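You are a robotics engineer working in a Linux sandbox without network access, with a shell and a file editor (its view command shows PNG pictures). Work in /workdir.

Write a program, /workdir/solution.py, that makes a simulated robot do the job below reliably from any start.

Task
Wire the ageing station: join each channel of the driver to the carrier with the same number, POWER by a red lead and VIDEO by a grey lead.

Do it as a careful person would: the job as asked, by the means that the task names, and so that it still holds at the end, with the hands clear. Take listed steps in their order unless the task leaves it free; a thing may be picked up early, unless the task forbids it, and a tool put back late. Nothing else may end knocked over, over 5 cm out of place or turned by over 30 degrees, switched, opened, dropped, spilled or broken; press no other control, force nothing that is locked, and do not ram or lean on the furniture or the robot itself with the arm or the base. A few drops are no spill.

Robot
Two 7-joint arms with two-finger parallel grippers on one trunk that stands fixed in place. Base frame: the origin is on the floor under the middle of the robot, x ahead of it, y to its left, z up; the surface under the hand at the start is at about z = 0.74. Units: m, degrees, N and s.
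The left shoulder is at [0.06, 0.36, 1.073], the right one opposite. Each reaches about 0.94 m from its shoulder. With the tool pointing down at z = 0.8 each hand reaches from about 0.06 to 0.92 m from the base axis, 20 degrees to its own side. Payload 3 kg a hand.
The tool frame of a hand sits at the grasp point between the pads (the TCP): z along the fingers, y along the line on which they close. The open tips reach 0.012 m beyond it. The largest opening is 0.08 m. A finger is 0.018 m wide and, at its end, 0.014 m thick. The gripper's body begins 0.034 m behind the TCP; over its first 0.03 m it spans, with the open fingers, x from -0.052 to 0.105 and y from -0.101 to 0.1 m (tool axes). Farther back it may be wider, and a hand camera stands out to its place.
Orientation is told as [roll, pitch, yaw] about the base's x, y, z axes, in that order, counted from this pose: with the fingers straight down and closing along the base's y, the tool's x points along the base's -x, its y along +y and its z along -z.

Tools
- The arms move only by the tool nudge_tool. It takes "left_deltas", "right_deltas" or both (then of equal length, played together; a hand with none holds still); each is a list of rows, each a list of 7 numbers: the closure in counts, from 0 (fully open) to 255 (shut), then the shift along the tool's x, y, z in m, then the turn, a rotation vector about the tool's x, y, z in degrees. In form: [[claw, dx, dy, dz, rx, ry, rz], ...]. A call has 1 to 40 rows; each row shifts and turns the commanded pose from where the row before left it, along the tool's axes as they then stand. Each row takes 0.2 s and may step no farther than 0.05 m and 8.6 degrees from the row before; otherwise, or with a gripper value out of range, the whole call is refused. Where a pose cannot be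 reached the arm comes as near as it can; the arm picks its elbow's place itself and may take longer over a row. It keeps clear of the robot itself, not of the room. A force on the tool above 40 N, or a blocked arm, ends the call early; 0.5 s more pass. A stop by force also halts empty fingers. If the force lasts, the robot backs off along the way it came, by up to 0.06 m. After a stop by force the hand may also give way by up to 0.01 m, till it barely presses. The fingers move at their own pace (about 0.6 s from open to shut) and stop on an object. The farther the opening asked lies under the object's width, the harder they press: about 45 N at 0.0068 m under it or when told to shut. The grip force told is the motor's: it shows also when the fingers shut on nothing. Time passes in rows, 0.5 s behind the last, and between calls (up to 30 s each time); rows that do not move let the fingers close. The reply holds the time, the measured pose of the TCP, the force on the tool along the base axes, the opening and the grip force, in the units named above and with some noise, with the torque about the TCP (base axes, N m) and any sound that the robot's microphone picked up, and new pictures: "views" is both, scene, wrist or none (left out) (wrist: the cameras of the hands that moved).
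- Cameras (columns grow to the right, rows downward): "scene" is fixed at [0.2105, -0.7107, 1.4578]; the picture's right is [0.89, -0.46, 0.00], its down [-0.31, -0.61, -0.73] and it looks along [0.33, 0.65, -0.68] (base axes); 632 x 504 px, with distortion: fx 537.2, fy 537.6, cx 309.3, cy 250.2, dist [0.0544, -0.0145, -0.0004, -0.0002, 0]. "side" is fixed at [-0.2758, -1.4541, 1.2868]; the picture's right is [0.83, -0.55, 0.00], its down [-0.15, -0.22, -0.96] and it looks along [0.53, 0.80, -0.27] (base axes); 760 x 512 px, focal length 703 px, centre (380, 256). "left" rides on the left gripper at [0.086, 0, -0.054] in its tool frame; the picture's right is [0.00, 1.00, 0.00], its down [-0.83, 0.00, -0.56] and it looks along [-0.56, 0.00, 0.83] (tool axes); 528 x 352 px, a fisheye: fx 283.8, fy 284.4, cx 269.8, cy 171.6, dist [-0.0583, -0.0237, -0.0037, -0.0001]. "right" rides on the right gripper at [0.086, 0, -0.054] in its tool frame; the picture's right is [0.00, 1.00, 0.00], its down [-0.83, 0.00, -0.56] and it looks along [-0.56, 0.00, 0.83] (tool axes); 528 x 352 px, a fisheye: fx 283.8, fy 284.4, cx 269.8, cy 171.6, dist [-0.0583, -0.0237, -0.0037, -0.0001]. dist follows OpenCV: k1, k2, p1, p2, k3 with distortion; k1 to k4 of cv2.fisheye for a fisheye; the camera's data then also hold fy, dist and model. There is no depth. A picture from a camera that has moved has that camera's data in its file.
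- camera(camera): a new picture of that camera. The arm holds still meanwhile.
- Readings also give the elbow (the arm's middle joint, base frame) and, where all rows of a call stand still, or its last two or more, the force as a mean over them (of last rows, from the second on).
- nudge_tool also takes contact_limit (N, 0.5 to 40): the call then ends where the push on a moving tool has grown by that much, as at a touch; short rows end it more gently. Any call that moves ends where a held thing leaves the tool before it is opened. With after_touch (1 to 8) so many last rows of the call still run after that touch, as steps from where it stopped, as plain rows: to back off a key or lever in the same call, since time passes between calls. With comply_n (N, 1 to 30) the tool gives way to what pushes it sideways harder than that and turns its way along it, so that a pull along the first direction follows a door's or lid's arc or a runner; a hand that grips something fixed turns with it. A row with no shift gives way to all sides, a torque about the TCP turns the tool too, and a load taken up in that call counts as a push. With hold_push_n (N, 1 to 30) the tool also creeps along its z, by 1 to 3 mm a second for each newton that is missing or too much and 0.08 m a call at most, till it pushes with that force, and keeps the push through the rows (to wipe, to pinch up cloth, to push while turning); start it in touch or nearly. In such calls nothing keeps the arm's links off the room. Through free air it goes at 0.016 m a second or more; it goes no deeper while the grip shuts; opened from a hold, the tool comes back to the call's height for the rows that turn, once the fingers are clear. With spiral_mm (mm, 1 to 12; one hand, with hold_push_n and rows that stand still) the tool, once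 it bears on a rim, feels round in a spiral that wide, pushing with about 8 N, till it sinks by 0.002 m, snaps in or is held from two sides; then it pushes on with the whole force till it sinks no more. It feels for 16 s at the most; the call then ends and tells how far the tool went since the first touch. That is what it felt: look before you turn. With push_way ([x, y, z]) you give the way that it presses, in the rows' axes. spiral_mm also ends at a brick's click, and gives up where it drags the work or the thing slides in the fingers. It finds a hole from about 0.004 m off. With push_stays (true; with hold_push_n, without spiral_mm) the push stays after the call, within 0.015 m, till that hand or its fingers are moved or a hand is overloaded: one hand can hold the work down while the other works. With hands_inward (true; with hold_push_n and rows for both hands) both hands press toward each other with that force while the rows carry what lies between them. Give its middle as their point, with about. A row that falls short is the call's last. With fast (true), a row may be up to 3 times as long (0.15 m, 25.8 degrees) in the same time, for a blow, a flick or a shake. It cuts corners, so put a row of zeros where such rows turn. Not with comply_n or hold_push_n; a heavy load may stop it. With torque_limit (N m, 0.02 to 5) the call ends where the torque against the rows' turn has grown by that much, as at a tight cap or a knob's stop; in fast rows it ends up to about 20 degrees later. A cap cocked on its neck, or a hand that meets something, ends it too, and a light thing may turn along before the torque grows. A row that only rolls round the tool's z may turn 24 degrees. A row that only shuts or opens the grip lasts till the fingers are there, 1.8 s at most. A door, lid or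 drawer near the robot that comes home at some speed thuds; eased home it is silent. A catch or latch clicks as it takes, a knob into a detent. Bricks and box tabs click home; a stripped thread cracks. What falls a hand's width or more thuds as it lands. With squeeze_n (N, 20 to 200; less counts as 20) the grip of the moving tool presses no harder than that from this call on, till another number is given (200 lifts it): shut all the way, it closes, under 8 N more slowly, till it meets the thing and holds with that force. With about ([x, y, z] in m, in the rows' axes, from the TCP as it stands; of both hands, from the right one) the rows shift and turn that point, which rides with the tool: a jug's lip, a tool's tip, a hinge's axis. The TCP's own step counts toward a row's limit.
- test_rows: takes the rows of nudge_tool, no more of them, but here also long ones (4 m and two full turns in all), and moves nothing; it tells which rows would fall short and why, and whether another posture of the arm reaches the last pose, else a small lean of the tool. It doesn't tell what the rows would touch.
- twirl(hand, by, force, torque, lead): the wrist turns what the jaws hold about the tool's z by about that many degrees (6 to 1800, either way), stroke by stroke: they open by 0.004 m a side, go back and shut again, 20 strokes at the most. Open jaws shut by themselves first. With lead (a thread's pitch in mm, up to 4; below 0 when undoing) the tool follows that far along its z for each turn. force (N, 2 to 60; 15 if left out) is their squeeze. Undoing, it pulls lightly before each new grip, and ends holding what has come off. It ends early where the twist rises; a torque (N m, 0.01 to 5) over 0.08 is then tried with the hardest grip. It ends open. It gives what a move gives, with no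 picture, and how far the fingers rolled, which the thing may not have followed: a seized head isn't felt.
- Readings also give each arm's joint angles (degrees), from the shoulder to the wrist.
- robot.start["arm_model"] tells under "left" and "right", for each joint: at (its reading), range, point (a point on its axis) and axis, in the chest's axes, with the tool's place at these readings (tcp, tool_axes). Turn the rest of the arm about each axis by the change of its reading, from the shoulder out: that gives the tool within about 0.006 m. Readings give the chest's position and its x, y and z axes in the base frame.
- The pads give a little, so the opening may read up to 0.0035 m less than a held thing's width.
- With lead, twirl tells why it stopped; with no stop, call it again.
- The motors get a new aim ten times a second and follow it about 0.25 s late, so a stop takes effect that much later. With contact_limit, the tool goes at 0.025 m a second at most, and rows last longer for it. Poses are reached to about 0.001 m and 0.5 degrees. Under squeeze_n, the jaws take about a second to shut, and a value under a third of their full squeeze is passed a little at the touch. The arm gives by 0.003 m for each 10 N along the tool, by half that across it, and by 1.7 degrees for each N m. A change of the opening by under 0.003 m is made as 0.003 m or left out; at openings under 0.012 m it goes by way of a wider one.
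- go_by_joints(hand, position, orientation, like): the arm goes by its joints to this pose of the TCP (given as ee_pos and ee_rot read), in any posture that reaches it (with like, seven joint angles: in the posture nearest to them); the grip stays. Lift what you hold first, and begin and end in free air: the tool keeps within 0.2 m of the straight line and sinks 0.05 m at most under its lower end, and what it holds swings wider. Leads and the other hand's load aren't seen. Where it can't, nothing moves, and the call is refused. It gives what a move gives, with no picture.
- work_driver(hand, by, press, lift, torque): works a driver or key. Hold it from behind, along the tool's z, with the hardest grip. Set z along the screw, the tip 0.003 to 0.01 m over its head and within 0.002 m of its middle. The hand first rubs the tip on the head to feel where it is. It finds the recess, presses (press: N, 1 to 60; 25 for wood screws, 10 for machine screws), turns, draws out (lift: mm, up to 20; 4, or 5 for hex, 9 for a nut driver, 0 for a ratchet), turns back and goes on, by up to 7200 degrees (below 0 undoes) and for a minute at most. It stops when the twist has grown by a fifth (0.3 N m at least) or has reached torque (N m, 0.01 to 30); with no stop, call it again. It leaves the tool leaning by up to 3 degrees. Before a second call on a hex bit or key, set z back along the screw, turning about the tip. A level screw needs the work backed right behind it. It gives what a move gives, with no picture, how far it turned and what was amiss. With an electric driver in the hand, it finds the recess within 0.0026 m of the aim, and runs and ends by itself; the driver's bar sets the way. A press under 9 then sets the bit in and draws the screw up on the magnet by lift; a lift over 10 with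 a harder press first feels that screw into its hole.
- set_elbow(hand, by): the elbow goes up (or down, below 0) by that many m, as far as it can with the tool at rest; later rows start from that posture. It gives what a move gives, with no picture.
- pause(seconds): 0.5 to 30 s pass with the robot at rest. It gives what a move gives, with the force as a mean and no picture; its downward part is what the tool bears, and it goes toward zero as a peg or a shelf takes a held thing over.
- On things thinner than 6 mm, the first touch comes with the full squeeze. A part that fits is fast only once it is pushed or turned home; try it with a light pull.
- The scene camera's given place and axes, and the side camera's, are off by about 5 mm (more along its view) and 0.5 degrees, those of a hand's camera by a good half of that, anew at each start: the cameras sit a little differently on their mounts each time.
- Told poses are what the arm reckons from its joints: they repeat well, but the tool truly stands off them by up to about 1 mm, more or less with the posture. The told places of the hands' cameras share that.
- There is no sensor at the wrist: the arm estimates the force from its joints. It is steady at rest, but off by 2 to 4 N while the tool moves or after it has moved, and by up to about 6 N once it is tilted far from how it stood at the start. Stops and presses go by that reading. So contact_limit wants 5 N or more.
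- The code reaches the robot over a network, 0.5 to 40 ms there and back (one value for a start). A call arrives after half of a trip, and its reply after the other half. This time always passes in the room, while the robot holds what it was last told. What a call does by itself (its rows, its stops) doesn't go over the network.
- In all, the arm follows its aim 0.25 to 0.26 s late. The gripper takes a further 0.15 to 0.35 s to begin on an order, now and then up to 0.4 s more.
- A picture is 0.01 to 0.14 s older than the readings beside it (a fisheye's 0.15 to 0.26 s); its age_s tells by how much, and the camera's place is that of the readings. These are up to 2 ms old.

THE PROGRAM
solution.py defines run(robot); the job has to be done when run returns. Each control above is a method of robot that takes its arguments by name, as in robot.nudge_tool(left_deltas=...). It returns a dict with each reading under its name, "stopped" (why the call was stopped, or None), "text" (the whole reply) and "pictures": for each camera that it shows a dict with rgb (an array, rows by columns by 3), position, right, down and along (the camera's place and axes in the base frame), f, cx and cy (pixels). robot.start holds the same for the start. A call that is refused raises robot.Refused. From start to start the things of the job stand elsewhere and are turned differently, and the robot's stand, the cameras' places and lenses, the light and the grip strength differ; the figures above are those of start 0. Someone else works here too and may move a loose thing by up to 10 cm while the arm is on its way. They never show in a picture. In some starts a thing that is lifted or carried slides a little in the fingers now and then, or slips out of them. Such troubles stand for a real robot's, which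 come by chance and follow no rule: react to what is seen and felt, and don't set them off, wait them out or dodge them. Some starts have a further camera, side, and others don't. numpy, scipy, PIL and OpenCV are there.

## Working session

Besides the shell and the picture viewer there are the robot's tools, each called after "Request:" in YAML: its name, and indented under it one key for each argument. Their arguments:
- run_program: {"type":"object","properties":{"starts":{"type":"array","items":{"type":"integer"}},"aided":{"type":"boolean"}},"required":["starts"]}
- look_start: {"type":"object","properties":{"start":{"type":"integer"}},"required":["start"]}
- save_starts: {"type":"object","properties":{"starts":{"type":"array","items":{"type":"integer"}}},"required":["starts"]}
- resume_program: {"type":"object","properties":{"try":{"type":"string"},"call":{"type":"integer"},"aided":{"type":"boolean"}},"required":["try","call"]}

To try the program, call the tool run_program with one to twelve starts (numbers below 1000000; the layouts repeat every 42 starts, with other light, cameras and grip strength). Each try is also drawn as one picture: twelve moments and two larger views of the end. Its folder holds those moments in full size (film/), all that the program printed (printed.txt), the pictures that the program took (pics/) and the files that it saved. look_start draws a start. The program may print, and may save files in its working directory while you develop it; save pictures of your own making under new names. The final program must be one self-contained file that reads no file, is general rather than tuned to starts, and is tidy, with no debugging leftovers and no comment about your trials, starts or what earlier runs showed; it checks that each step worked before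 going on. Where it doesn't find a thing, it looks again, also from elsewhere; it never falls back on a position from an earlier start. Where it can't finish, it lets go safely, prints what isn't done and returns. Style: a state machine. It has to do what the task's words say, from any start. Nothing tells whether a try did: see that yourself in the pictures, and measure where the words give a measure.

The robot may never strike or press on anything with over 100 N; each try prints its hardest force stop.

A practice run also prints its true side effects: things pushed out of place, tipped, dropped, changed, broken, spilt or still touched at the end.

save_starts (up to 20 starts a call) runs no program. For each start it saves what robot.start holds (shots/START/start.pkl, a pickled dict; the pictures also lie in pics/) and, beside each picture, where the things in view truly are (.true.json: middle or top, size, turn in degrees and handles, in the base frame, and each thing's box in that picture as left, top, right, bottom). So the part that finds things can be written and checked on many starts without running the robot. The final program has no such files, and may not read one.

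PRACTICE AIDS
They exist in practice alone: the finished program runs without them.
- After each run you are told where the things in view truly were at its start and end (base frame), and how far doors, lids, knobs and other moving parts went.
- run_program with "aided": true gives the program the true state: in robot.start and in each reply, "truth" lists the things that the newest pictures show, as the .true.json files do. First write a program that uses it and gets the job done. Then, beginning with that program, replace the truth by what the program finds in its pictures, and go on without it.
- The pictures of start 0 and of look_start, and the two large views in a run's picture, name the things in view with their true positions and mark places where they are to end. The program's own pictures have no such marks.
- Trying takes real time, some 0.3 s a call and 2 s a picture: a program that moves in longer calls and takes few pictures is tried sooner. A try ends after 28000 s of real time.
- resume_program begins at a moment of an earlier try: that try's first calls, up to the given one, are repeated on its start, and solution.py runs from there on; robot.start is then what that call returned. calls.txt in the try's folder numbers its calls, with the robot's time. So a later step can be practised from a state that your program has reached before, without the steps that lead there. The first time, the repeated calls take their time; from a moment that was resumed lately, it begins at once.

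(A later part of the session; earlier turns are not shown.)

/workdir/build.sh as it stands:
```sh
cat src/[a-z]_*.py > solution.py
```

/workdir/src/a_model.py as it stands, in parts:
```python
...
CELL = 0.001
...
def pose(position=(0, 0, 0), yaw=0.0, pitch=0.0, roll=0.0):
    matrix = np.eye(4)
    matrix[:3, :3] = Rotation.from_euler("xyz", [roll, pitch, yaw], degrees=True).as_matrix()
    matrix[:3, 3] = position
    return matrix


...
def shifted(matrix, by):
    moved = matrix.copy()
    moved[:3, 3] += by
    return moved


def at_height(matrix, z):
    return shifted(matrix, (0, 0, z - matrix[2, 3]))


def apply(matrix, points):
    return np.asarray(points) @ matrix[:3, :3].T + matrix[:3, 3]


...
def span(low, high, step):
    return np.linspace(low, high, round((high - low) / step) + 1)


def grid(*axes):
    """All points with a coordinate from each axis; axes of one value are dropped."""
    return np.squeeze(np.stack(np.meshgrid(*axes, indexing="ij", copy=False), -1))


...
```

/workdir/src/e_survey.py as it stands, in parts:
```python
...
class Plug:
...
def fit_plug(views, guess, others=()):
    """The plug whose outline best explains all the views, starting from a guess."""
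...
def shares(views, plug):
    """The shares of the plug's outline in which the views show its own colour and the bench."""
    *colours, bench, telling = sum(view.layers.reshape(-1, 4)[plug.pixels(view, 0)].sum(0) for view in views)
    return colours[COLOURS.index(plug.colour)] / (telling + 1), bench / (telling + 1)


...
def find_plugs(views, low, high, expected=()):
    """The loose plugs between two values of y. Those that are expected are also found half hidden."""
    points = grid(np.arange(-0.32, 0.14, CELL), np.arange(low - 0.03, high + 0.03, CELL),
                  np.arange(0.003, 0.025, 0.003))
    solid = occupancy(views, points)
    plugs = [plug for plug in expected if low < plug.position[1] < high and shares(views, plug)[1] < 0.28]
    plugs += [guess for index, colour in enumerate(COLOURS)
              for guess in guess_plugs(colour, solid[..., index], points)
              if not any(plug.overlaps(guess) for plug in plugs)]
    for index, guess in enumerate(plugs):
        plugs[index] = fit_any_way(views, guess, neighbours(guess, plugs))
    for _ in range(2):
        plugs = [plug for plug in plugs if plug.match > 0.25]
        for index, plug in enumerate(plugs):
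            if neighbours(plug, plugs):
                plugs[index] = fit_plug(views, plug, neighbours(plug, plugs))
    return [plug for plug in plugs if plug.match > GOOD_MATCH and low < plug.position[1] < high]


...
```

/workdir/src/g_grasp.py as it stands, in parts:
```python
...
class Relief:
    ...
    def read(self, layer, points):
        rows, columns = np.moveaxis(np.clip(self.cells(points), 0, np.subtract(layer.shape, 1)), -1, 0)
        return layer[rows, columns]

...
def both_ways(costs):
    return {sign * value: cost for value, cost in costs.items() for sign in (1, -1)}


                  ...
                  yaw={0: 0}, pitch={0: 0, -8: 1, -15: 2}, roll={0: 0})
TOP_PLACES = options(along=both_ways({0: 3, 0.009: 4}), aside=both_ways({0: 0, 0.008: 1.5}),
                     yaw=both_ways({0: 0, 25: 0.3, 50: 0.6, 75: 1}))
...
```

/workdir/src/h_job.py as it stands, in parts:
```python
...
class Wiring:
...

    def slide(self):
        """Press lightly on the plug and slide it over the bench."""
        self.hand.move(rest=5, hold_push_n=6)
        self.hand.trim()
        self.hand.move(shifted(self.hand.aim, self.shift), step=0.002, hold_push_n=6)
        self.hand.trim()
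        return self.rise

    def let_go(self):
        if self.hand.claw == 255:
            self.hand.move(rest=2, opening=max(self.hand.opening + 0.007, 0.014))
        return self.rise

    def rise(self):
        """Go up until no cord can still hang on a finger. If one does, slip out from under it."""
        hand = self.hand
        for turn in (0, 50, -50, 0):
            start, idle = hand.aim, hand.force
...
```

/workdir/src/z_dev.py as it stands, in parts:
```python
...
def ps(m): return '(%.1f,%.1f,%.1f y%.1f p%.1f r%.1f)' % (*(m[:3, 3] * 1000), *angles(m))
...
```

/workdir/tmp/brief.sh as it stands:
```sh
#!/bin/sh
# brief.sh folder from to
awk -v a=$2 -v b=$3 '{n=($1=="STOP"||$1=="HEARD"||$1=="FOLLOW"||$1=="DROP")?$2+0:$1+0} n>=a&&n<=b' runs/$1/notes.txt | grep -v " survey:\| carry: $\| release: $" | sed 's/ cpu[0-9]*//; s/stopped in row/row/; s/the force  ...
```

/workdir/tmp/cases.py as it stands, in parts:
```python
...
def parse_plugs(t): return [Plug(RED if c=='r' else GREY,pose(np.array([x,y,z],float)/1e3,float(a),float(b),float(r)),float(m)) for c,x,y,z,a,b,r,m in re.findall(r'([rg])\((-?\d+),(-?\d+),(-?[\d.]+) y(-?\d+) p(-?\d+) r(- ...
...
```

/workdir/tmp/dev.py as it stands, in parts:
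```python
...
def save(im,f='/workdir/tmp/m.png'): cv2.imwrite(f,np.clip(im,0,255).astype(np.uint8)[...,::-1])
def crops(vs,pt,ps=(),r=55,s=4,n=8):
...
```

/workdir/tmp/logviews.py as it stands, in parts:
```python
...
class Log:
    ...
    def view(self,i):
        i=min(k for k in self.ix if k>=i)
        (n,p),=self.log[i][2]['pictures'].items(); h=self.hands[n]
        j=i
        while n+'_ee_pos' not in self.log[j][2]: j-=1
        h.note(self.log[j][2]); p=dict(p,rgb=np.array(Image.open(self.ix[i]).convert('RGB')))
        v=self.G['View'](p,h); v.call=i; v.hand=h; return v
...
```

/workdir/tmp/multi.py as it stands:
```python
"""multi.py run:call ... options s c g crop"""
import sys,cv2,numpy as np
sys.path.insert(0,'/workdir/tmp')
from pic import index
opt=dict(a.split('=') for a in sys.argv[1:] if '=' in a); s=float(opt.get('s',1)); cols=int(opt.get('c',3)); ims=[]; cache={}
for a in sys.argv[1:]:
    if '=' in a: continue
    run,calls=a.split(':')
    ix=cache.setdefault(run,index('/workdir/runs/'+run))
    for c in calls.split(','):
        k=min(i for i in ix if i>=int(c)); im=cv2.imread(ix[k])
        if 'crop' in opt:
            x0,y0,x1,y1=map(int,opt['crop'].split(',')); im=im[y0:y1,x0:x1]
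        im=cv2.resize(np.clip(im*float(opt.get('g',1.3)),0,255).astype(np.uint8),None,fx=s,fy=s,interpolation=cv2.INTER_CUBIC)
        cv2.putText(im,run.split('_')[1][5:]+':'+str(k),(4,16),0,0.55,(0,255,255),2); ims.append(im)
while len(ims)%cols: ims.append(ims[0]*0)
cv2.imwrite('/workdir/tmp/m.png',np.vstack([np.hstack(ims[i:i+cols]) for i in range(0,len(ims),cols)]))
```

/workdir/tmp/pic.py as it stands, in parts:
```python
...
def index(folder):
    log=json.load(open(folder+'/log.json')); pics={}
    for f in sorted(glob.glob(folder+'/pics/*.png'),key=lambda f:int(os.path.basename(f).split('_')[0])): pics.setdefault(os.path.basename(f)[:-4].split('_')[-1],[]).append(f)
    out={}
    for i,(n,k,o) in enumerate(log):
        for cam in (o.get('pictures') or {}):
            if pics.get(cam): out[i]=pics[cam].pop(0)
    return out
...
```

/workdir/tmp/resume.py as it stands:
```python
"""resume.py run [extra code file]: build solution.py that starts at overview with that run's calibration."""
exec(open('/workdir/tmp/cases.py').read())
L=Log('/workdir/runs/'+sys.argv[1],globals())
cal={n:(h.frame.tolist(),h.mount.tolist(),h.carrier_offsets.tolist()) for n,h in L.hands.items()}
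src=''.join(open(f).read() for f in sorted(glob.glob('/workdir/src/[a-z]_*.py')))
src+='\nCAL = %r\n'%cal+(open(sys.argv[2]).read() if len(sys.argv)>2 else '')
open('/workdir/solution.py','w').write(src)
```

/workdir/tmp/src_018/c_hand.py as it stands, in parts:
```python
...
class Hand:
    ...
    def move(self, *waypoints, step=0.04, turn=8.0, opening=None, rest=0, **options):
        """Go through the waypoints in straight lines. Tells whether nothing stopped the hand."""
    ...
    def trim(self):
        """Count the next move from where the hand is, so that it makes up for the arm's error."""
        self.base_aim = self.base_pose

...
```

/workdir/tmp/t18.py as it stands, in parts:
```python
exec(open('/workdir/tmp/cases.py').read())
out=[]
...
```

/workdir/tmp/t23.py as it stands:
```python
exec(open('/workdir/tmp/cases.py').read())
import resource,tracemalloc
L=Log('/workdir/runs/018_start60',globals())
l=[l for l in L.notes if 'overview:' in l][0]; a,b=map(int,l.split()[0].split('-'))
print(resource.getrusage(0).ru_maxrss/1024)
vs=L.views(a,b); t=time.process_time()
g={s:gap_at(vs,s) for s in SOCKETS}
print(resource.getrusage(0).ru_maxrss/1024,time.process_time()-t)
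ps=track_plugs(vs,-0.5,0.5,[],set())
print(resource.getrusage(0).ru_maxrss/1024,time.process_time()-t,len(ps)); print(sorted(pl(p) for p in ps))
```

Request:
resume_program:
  try: "018_start60"
  call: 569

```text
start 60: the program ran to its end; ended at 1202 s after 86 calls; force stops 1, the hardest at 40 N; side effects: none; picture: runs/022_start60/film.png
truly, at the start (base frame, m): red lead middle [0.63, 0.248, 0.743]; red plug middle [0.717, 0.309, 0.746], turned -68.0 degrees; red plug middle [0.734, 0.266, 0.746], turned -68.0 degrees; red lead middle [0.462, 0.023, 0.743]; red plug middle [0.565, 0.048, 0.746], turned -89.0 degrees; red plug middle [0.566, 0.002, 0.746], turned -89.0 degrees; red lead middle [0.477, -0.164, 0.743]; red plug middle [0.583, -0.156, 0.746], turned -99.0 degrees; red plug middle [0.576, -0.202, 0.746], turned -99.0 degrees; red lead middle [0.471, -0.386, 0.743]; red plug middle [0.571, -0.352, 0.746], turned -84.0 degrees; red plug middle [0.576, -0.398, 0.746], turned -84.0 degrees; grey lead middle [0.471, 0.091, 0.743]; grey plug middle [0.563, 0.147, 0.746], turned -71.0 degrees; grey plug middle [0.578, 0.104, 0.746], turned -71.0 degrees; grey lead middle [0.547, -0.035, 0.743]
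truly, at the end (base frame, m): red lead middle [0.592, 0.072, 0.754]; red plug middle [0.667, 0.207, 0.746], turned -37.0 degrees; red plug middle [0.678, -0.015, 0.777], turned -91.0 degrees; red lead middle [0.586, -0.001, 0.76]; red plug middle [0.679, 0.094, 0.776], turned -89.0 degrees; red plug middle [0.678, -0.076, 0.776], turned -88.0 degrees; red lead middle [0.583, -0.213, 0.76]; red plug middle [0.679, -0.135, 0.776], turned -90.0 degrees; red plug middle [0.679, -0.29, 0.776], turned -90.0 degrees; red lead middle [0.592, -0.307, 0.76]; red plug middle [0.678, -0.196, 0.776], turned -89.0 degrees; red plug middle [0.679, -0.4, 0.776], turned -90.0 degrees; grey lead middle [0.59, 0.055, 0.763]; grey plug middle [0.68, 0.16, 0.776], turned -89.0 degrees; grey plug middle [0.68, -0.046, 0.776], turned -88.0 degrees; grey lead middle [0.585, -0.023, 0.759]
True (-19.2,336.2,25.1 y-0.2 p-0.3 r-0.0) (-20.9,335.5 [1.  1.8 5.7]
True (-25.0,334.6,25.2 y-0.2 p-0.4 r0.0) (-27.2,334.3 [2.9 1.8 5.7]
True (-30.8,333.5,24.9 y-0.2 p-0.5 r0.0) (-33.5,333.1 [3.6 0.6 5.4]
False (-39.2,331.3,25.0 y-0.3 p-0.3 r-0.2) (-39.2,331.3 [-3.2 -0.9  4.1]
True (-39.8,332.6,26.4 y0.2 p-1.1 r-0.1) (-45.6,330.1 [2.1 1.8 7. ]
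True (-48.8,330.2,25.1 y0.1 p-0.7 r0.0) (-51.9,328.9 [0.8 1.5 3.7]
True (-55.7,329.2,19.0 y0.1 p-0.5 r0.1) (-58.2,327.7 [-0.   0.2  0.4]
True (-59.9,327.9,13.3 y0.1 p-0.8 r0.0) (-64.5,326.5 [3.6 2.1 6.9]
r(-27,326,7.2 y53 p-3 r4 m0.75)
Not done: there is no plug in carrier 1 POWER.
Not done: there is no plug in driver channel 3 VIDEO.
Not done: there is no plug in carrier 3 VIDEO.
seated 13 {'overview': 1, 'pull_free': 1}
```

```bash
cd /workdir; python tmp/multi.py 022_start60:50,52,55,58,61,64,67,70,73 c=5 crop=190,170,350,330 s=2
```

```text
(no output)
```

View /workdir/tmp/m.png

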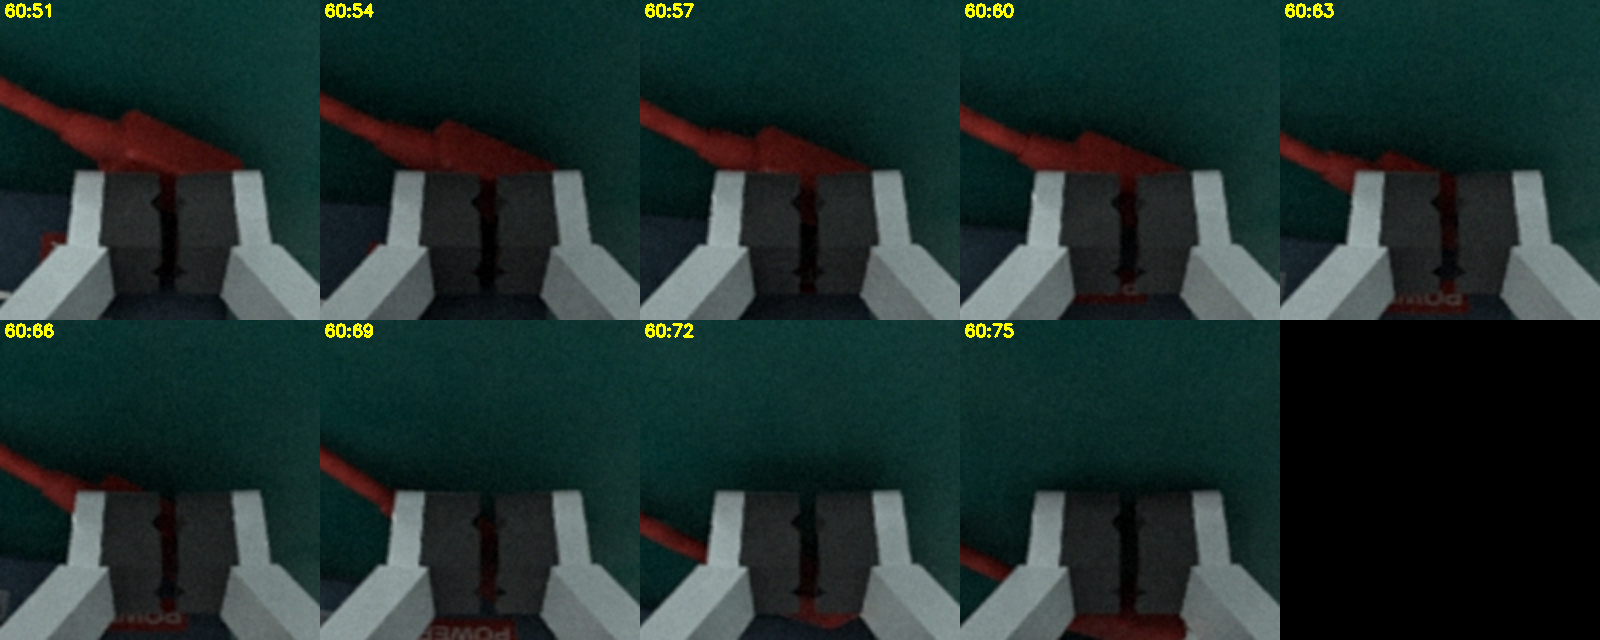

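```bash
cd /workdir; python - <<'E'
def sub(f,a,b):
    s=open(f).read(); assert s.count(a)==1,(f,a,s.count(a)); open(f,'w').write(s.replace(a,b))
G='src/g_grasp.py';H='src/h_job.py'
s=open(H).read(); a=s.index('    def slide'); b=s.index('    def let_go')
s=s[:a]+'''    def slide(self):
        """Press lightly on the plug and slide it over the bench. It lags behind the fingers, so
        they take a new hold for each short stroke."""
        hand, start = self.hand, self.hand.aim
        strokes = round(np.linalg.norm(self.shift) / 0.015)
        stroke = self.shift / strokes
        for count in range(strokes):
            above = shifted(start, 0.6 * count * stroke)
            if not hand.move(at_height(hand.pose, start[2, 3]), above, step=0.004, contact_limit=12):
                break
            hand.move(rest=5, hold_push_n=5)
            hand.trim()
            hand.move(shifted(hand.aim, stroke), step=0.002, hold_push_n=5)
            hand.trim()
        return self.rise

'''+s[b:]
open(H,'w').write(s)
sub(G,"along=both_ways({0: 3, 0.009: 4})","along=both_ways({0: 5, 0.009: 6.5})")
E
cat > tmp/h2.py <<'E'
ROUNDS_IN_ALL = 5
E
python tmp/resume.py 018_start60 tmp/h2.py
```

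```text
(no output)
```

Request:
resume_program:
  try: "018_start60"
  call: 569

```text
start 60: the program ran to its end; ended at 1251 s after 104 calls; force stops 0; side effects: none; picture: runs/023_start60/film.png
truly, at the start (base frame, m): red lead middle [0.63, 0.248, 0.743]; red plug middle [0.717, 0.309, 0.746], turned -68.0 degrees; red plug middle [0.734, 0.266, 0.746], turned -68.0 degrees; red lead middle [0.462, 0.023, 0.743]; red plug middle [0.565, 0.048, 0.746], turned -89.0 degrees; red plug middle [0.566, 0.002, 0.746], turned -89.0 degrees; red lead middle [0.477, -0.164, 0.743]; red plug middle [0.583, -0.156, 0.746], turned -99.0 degrees; red plug middle [0.576, -0.202, 0.746], turned -99.0 degrees; red lead middle [0.471, -0.386, 0.743]; red plug middle [0.571, -0.352, 0.746], turned -84.0 degrees; red plug middle [0.576, -0.398, 0.746], turned -84.0 degrees; grey lead middle [0.471, 0.091, 0.743]; grey plug middle [0.563, 0.147, 0.746], turned -71.0 degrees; grey plug middle [0.578, 0.104, 0.746], turned -71.0 degrees; grey lead middle [0.547, -0.035, 0.743]
truly, at the end (base frame, m): red lead middle [0.594, 0.089, 0.765]; red plug middle [0.679, 0.204, 0.776], turned -90.0 degrees; red plug middle [0.678, -0.015, 0.776], turned -91.0 degrees; red lead middle [0.585, 0.0, 0.76]; red plug middle [0.679, 0.094, 0.776], turned -89.0 degrees; red plug middle [0.678, -0.076, 0.775], turned -88.0 degrees; red lead middle [0.583, -0.213, 0.76]; red plug middle [0.679, -0.135, 0.776], turned -90.0 degrees; red plug middle [0.679, -0.29, 0.776], turned -90.0 degrees; red lead middle [0.592, -0.307, 0.76]; red plug middle [0.678, -0.196, 0.776], turned -89.0 degrees; red plug middle [0.679, -0.4, 0.776], turned -90.0 degrees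; grey lead middle [0.59, 0.057, 0.763]; grey plug middle [0.68, 0.159, 0.776], turned -89.0 degrees; grey plug middle [0.68, -0.045, 0.776], turned -90.0 degrees; grey lead middle [0.585, -0.023, 0.759]
Not done: there is no plug in driver channel 3 VIDEO.
Not done: there is no plug in carrier 3 VIDEO.
seated 14 {'overview': 1, 'pull_free': 1, 'slide': 1, 'pick': 1, 'carry': 1}
```

```bash
cd /workdir; sh tmp/brief.sh 023_start60 40 300 220
```

```text
42-41 t1148 choose: left r(-15,335,7.3 y55 p-4 r2 m0.73) -> C1r
42-44 t1155 approach: r(-15,336,7.1 y55 p-3 r-7 m0.78) no grasp
45-48 t1163 pull_free: r(-15,336,7.1 y55 p-3 r-7 m0.78) grasp (-15.0,336.8,24.0 y0.0 p0.0 r0.0) o4 c5.0 s0 shift [-44.  -9.]
49-57 t1177 slide: 
58-58 t1184 rise: 
69-71 t1201 approach: r(-40,330,6.1 y60 p-3 r4 m0.76) grasp (-42.8,329.2,16.9 y60.2 p0.0 r-6.0) o22 c2.8 s0
72-76 t1209 pick:  w11.0 held (2.6,0.0,-10.6 y0.0 p0.1 r0.0)
78-80 t1219 line_up: -10.0:-0 -6.0:0 -3.2:1 off [-0.2 -0.4]
81-88 t1225 push: -1.3:0 -0.0:1 1.0:4 2.6:7 3.3:9 4.0:13 6.5:13 8.4:15 off [ 0.1 -0.6] SNAP
89-89 t1226 bed_in: 8.4:20 off [ 0.2 -0.6]
93-93 t1235 rise: 
94-94 t1238 choose: right g(-89,-354,8.0 y7 p-1 r-6 m0.63) -> D3g
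104-103 t1246 choose: 
104-104 t1251 finish: 
105-104 t1251 report: 
```

```bash
cd /workdir; grep -h -B3 "FAILED" runs/018_start{45,80,81}/notes.txt | sed 's/ cpu[0-9]*//' | cut -c1-190; echo; grep -h -B2 "overview" runs/018_start{80,45}/notes.txt | sed 's/ cpu[0-9]*//' | cut -c1-140; echo; grep -h -B8 -A3 put_down runs/018_start78/notes.txt | cut -c1-200; grep -h -B2 -A2 " feel:" runs/018_start{42,45,78,80,81}/notes.txt | sed 's/ cpu[0-9]*//'| cut -c1-160; grep -h HEARD runs/018*/notes.txt
```

```text
604-603 t1199 choose: right g(-152,225,8.0 y-10 p-4 r-8 m0.73) -> D1g
604-606 t1210 approach: g(-152,225,7.5 y-10 p-3 r-3 m0.77) grasp (-158.1,226.5,17.0 y-10.6 p0.0 r0.0) o21 c4.7 s-18
     FOLLOW 611 g(-152,225,7.5 y-10 p-3 r-3 m0.77) -> None
607-611 t1223 pick:  w21.1 FAILED at (-158.5,226.4,26.1 y-10.4 p-0.1 r0.1)
--
205-204 t368 choose: right r(-157,-164,7.0 y-30 p0 r2 m0.77) -> C4r
205-207 t393 approach: r(-157,-164,7.2 y-29 p0 r2 m0.78) grasp (-159.1,-163.6,17.0 y-29.7 p0.0 r0.0) o17 c4.9 s0
     FOLLOW 212 r(-157,-164,7.2 y-29 p0 r2 m0.78) -> None
208-212 t410 pick:  w16.8 FAILED at (-158.9,-163.0,27.0 y-29.4 p0.3 r0.2)
--
510-509 t998 choose: right g(-54,156,6.1 y-50 p-1 r10 m0.72) -> D1g
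510-512 t1009 approach: g(-53,156,5.4 y-50 p-2 r9 m0.73) grasp (-55.4,157.4,15.4 y-50.6 p0.0 r6.0) o21 c4.8 s0
     STOP 516 stopped in row 5 (right hand): the force on the tool changed by as much as was asked; the commanded pose now lies on the row's line, as far along as the tool got
513-516 t1018 pick:  w20.9 FAILED at (-54.8,157.6,21.9 y-50.6 p-0.1 r6.1)

1-0 t0 locate: 
1-50 t57 calibrate: 
51-81 t100 overview: 16+0 r(-70,360,6.2 y-30 p-1 r-3 m0.74) r(-94,320,6.2 y-30 p0 r2 m0.76) g(-72,245,7.1 y10 p-1 r-9 m0.59) g(-63,200,7.0 y
--
378-386 t780 survey: 8+7 r(-94,320,6.2 y-30 p0 r2 m0.76) g(-72,245,6.9 y10 p-2 r-4 m0.69) g(-64,199,7.1 y10 p-2 r-7 m0.71) r(-157,71,6.2 y80
387-386 t780 choose: 
387-417 t829 overview: 9+7 r(-70,359,6.5 y-30 p0 r-4 m0.72) r(-94,320,6.3 y-30 p0 r3 m0.71) g(-72,245,7.5 y10 p-2 r-10 m0.57) g(-64,200,7.5 
--
454-462 t937 survey: 7+8 r(-70,360,6.3 y-30 p0 r-6 m0.74) r(-93,320,6.0 y-31 p0 r4 m0.73) g(-73,245,7.9 y10 p-2 r-10 m0.68) g(-64,200,7.9 y1
463-462 t937 choose: 
463-493 t989 overview: 8+8 r(-70,360,6.3 y-31 p0 r-5 m0.72) r(-94,320,6.2 y-30 p0 r3 m0.71) g(-72,245,7.4 y10 p-2 r-11 m0.60) g(-64,200,7.5 
--
571-579 t1162 survey: 5+10 r(-70,360,6.1 y-30 p0 r-6 m0.73) r(-93,320,5.8 y-31 p0 r4 m0.73) g(-72,245,7.8 y10 p-3 r-18 m0.69) g(-64,200,7.6 
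580-579 t1162 choose: 
580-611 t1209 overview: 6+10 r(-70,360,6.4 y-30 p0 r-5 m0.72) r(-94,320,6.3 y-30 p0 r3 m0.71) g(-73,245,7.6 y10 p-2 r-14 m0.57) g(-64,200,7.
--
648-648 t1300 rise: 
649-648 t1300 choose: 
649-679 t1342 overview: 5+11 r(-70,360,6.3 y-30 p0 r-4 m0.72) r(-94,320,6.4 y-31 p0 r3 m0.71) g(-63,200,7.3 y3 p-2 r-15 m0.62) g(-93,52,7.4 
--
900-900 t1776 rise: 
901-900 t1776 choose: 
901-932 t1817 overview: 0+16 
--
1-0 t0 locate: 
1-50 t60 calibrate: 
51-81 t104 overview: 16+0 r(-64,396,7.0 y31 p1 r4 m0.82) r(-43,355,7.2 y31 p-3 r0 m0.73) g(-114,243,7.5 y-19 p-1 r-14 m0.67) g(-122,227,8.0 
--
195-204 t448 survey: 12+2 r(-88,-35,6.6 y13 p-1 r-6 m0.72) r(-77,-80,6.6 y13 p-2 r1 m0.74) g(-122,-131,7.6 y5 p-3 r-2 m0.70) g(-118,-177,8.2
205-204 t448 choose: 
205-235 t501 overview: 14+2 r(-64,396,7.3 y30 p0 r4 m0.80) r(-43,355,7.6 y30 p-4 r0 m0.70) g(-124,244,8.3 y-17 p-2 r-16 m0.65) g(-151,225,8.
--
776-776 t1561 rise: 
777-776 t1561 choose: 
777-808 t1602 overview: 0+16 

783-787 t1535 push: -1.0:2 0.8:2 1.9:4 2.0:10 2.0:16 off [-0.3 -0.4]
     STOP 789 stopped in row 2 (right hand): it sank and bears again, or is held from two sides; the commanded pose is now the measured one
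788-789 t1543 feel: 1.8:3 7.2:3 off [-1.   0.2]
790-794 t1548 push: 7.2:10 7.2:15 8.4:19 8.5:25 12.0:20 off [-0.9  0.2] SNAP
795-795 t1548 bed_in: 12.0:24 off [-0.9  0.2]
--
579-583 t1164 push: -1.1:-0 0.4:-0 1.9:4 2.0:8 2.0:15 off [-0.1 -0.1]
     STOP 585 stopped in row 2 (right hand): it sank and bears again, or is held from two sides; the commanded pose is now the measured one
584-585 t1172 feel: 1.9:1 7.8:0 off [-0.1 -0.2]
586-589 t1176 push: 7.8:8 8.3:14 10.3:13 12.1:12 off [-0.2 -0.2] SNAP
590-590 t1177 bed_in: 12.4:20 off [-0.3 -0.2]
--
656-660 t1330 push: -1.4:1 0.6:-0 1.8:4 2.1:10 2.1:13 off [-0.3  0.8]
     STOP 662 stopped in row 2 (right hand): it sank and bears again, or is held from two sides; the commanded pose is now the measured one
661-662 t1339 feel: 2.0:0 7.8:2 off [0.2 0.5]
663-666 t1343 push: 7.8:7 7.9:15 8.5:20 11.4:16 off [0.3 1. ] SNAP
667-667 t1344 bed_in: 12.5:21 off [0.2 1. ]
--
553-557 t1123 push: -1.4:-0 0.5:1 1.9:5 2.1:7 2.1:15 off [ 0.1 -0.2]
     STOP 559 stopped in row 2 (right hand): it sank and bears again, or is held from two sides; the commanded pose is now the measured one
558-559 t1132 feel: 1.9:2 7.1:1 off [ 0.3 -0. ]
560-564 t1136 push: 7.0:7 7.1:13 7.5:18 10.5:13 12.0:16 off [ 0.2 -0.1] SNAP
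565-565 t1137 bed_in: 12.1:23 off [ 0.2 -0. ]
--
484-488 t961 push: -2.3:-0 0.2:-0 1.3:2 1.8:9 1.8:12 off [-0.2  0.1]
     STOP 490 stopped in row 2 (right hand): it sank and bears again, or is held from two sides; the commanded pose is now the measured one
489-490 t973 feel: 1.4:-1 6.4:1 off [-0.4  1.2]
491-495 t978 push: 6.4:8 6.4:14 7.6:19 7.6:22 11.7:16 off [-0.   0.8] SNAP
496-496 t979 bed_in: 11.9:22 off [-0.1  0.8]
--
561-565 t1122 push: -1.0:0 1.0:2 2.0:5 2.2:10 2.2:17 off [0.3 0.1]
     STOP 567 stopped in row 2 (left hand): it sank and bears again, or is held from two sides; the commanded pose is now the measured one
566-567 t1130 feel: 1.9:4 2.6:-0 off [0.4 1.5]
568-575 t1137 push: 2.5:7 2.5:11 2.6:19 2.8:24 6.8:18 7.7:21 7.7:26 11.2:20 off [-0.3  0.5] SNAP
576-576 t1138 bed_in: 12.3:27 off [-0.2  0.4]
```

```bash
cd /workdir; cat > tmp/t28.py <<'E'
exec(open('/workdir/tmp/cases.py').read())
out=[]
for f in sorted(glob.glob('/workdir/runs/01[678]_*/notes.txt')):
    ls=[l for l in open(f) if 'FOLLOW' in l]
    if not ls: continue
    L=Log(f[:-10],globals())
    for l in ls:
        n=int(l.split()[1]); ps=parse_plugs(l); v=L.view(n); p=ps[0]
        fits=[fit_plug([v], Plug(p.colour, p.pose @ pose((0, a, 0)))) for a in span(-0.018, 0.018, 0.006)]; b=max(fits,key=lambda q:q.match)
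        d=(apply(np.linalg.inv(p.pose),ps[1].position)[:2]*1e3).round() if len(ps)>1 else None
        print(f[14:25],n,p.colour,'shares %.2f %.2f'%shares([v],p),'m %.2f'%b.match,'sh %.2f %.2f'%shares([v],b),d)
        if d is None or abs(d).max()>2: out.append(crops([v],p.position,[p],r=70,s=2))
save(np.vstack([np.hstack((out+[out[0]*0]*5)[i:i+5]) for i in range(0,len(out),5)]))
E
python tmp/t28.py
```

```text
017_start0/ 74 red shares 0.77 0.10 m 0.39 sh 0.78 0.13 [-2. -0.]
017_start0/ 77 red shares 0.85 0.07 m 0.74 sh 0.86 0.07 [-1.  1.]
017_start0/ 155 red shares 0.85 0.16 m 0.75 sh 0.92 0.09 [-1.  1.]
018_start42 239 grey shares 0.87 0.13 m 0.76 sh 0.96 0.04 [-1.  0.]
018_start42 386 red shares 0.83 0.16 m 0.75 sh 0.90 0.09 [-1.  1.]
018_start42 562 red shares 0.91 0.08 m 0.75 sh 0.95 0.03 [-1.  1.]
018_start42 599 grey shares 0.92 0.08 m 0.77 sh 0.96 0.04 [-2.  1.]
018_start45 359 red shares 0.87 0.07 m 0.75 sh 0.92 0.04 [-1. -0.]
018_start45 468 red shares 0.88 0.07 m 0.75 sh 0.91 0.06 [-1.  1.]
018_start45 611 grey shares 0.62 0.38 m 0.13 sh 0.86 0.14 None
018_start52 510 red shares 0.77 0.10 m 0.79 sh 0.80 0.07 [-3.  1.]
018_start60 133 red shares 0.89 0.04 m 0.74 sh 0.88 0.04 [-1. -0.]
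018_start66 166 grey shares 0.88 0.12 m 0.78 sh 0.95 0.05 [-1.  1.]
018_start66 381 red shares 0.71 0.08 m 0.70 sh 0.76 0.05 [-1. -1.]
018_start78 238 red shares 0.81 0.15 m 0.33 sh 0.76 0.18 [-2. -1.]
018_start78 344 grey shares 0.86 0.14 m 0.60 sh 0.89 0.11 [0. 0.]
018_start78 473 grey shares 0.72 0.16 m 0.58 sh 0.74 0.12 [-2. -0.]
018_start78 601 red shares 0.87 0.13 m 0.74 sh 0.93 0.07 [-2. -0.]
018_start80 212 red shares 0.54 0.17 m 0.06 sh 0.56 0.16 None
018_start80 510 grey shares 0.89 0.11 m 0.75 sh 0.95 0.05 [-1. -0.]
018_start80 881 red shares 0.88 0.07 m 0.73 sh 0.90 0.06 [-1. -0.]
018_start81 637 grey shares 0.80 0.20 m 0.47 sh 0.89 0.11 [-1. -0.]
018_start82 238 red shares 0.92 0.05 m 0.76 sh 0.93 0.05 [-1. -1.]
018_start82 379 grey shares 0.85 0.15 m 0.54 sh 0.94 0.06 [0. 1.]
018_start82 486 red shares 0.89 0.06 m 0.77 sh 0.94 0.03 [-1.  0.]
018_start82 523 grey shares 0.82 0.16 m 0.70 sh 0.91 0.07 [-1.  1.]
```

View /workdir/tmp/m.png

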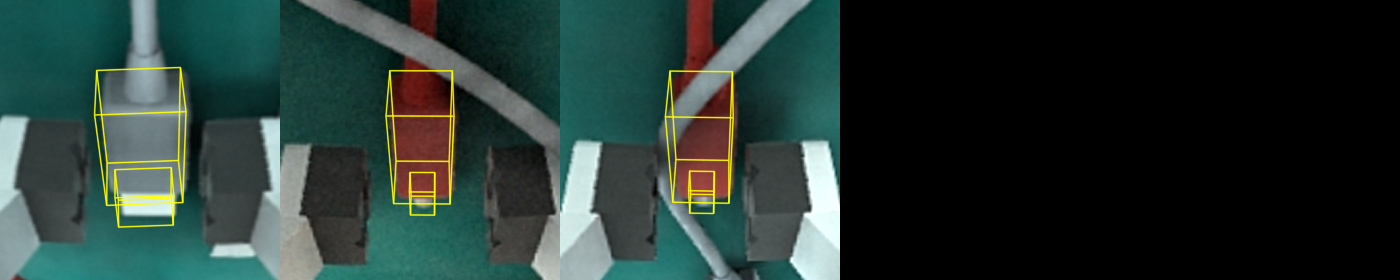

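```bash
cd /workdir; python - <<'E'
def sub(f,a,b):
    s=open(f).read(); assert s.count(a)==1,(f,a,s.count(a)); open(f,'w').write(s.replace(a,b))
sub('src/e_survey.py','''    points = grid(np.arange(-0.32, 0.14, CELL), np.arange(low - 0.03, high + 0.03, CELL),
                  np.arange(0.003, 0.025, 0.003))
''','''    axes = (-0.32, 0.14, CELL), (low - 0.03, high + 0.03, CELL), (0.003, 0.025, 0.003)
    points = grid(*(np.float32(np.arange(*axis)) for axis in axes))
''')
E
python tmp/t23.py | cut -c1-100; sh build.sh; mkdir -p tmp/src_024; cp src/* tmp/src_024/
```

```text
168.28125
233.4609375 4.611536196
434.4375 24.793141942 16
['g(-117,222,7.6 y19 p0 r0 m0.58)', 'g(-133,265,8.1 y19 p-2 r-7 m0.64)', 'g(-44,120,8.9 y-1 p-4 r-7 
```

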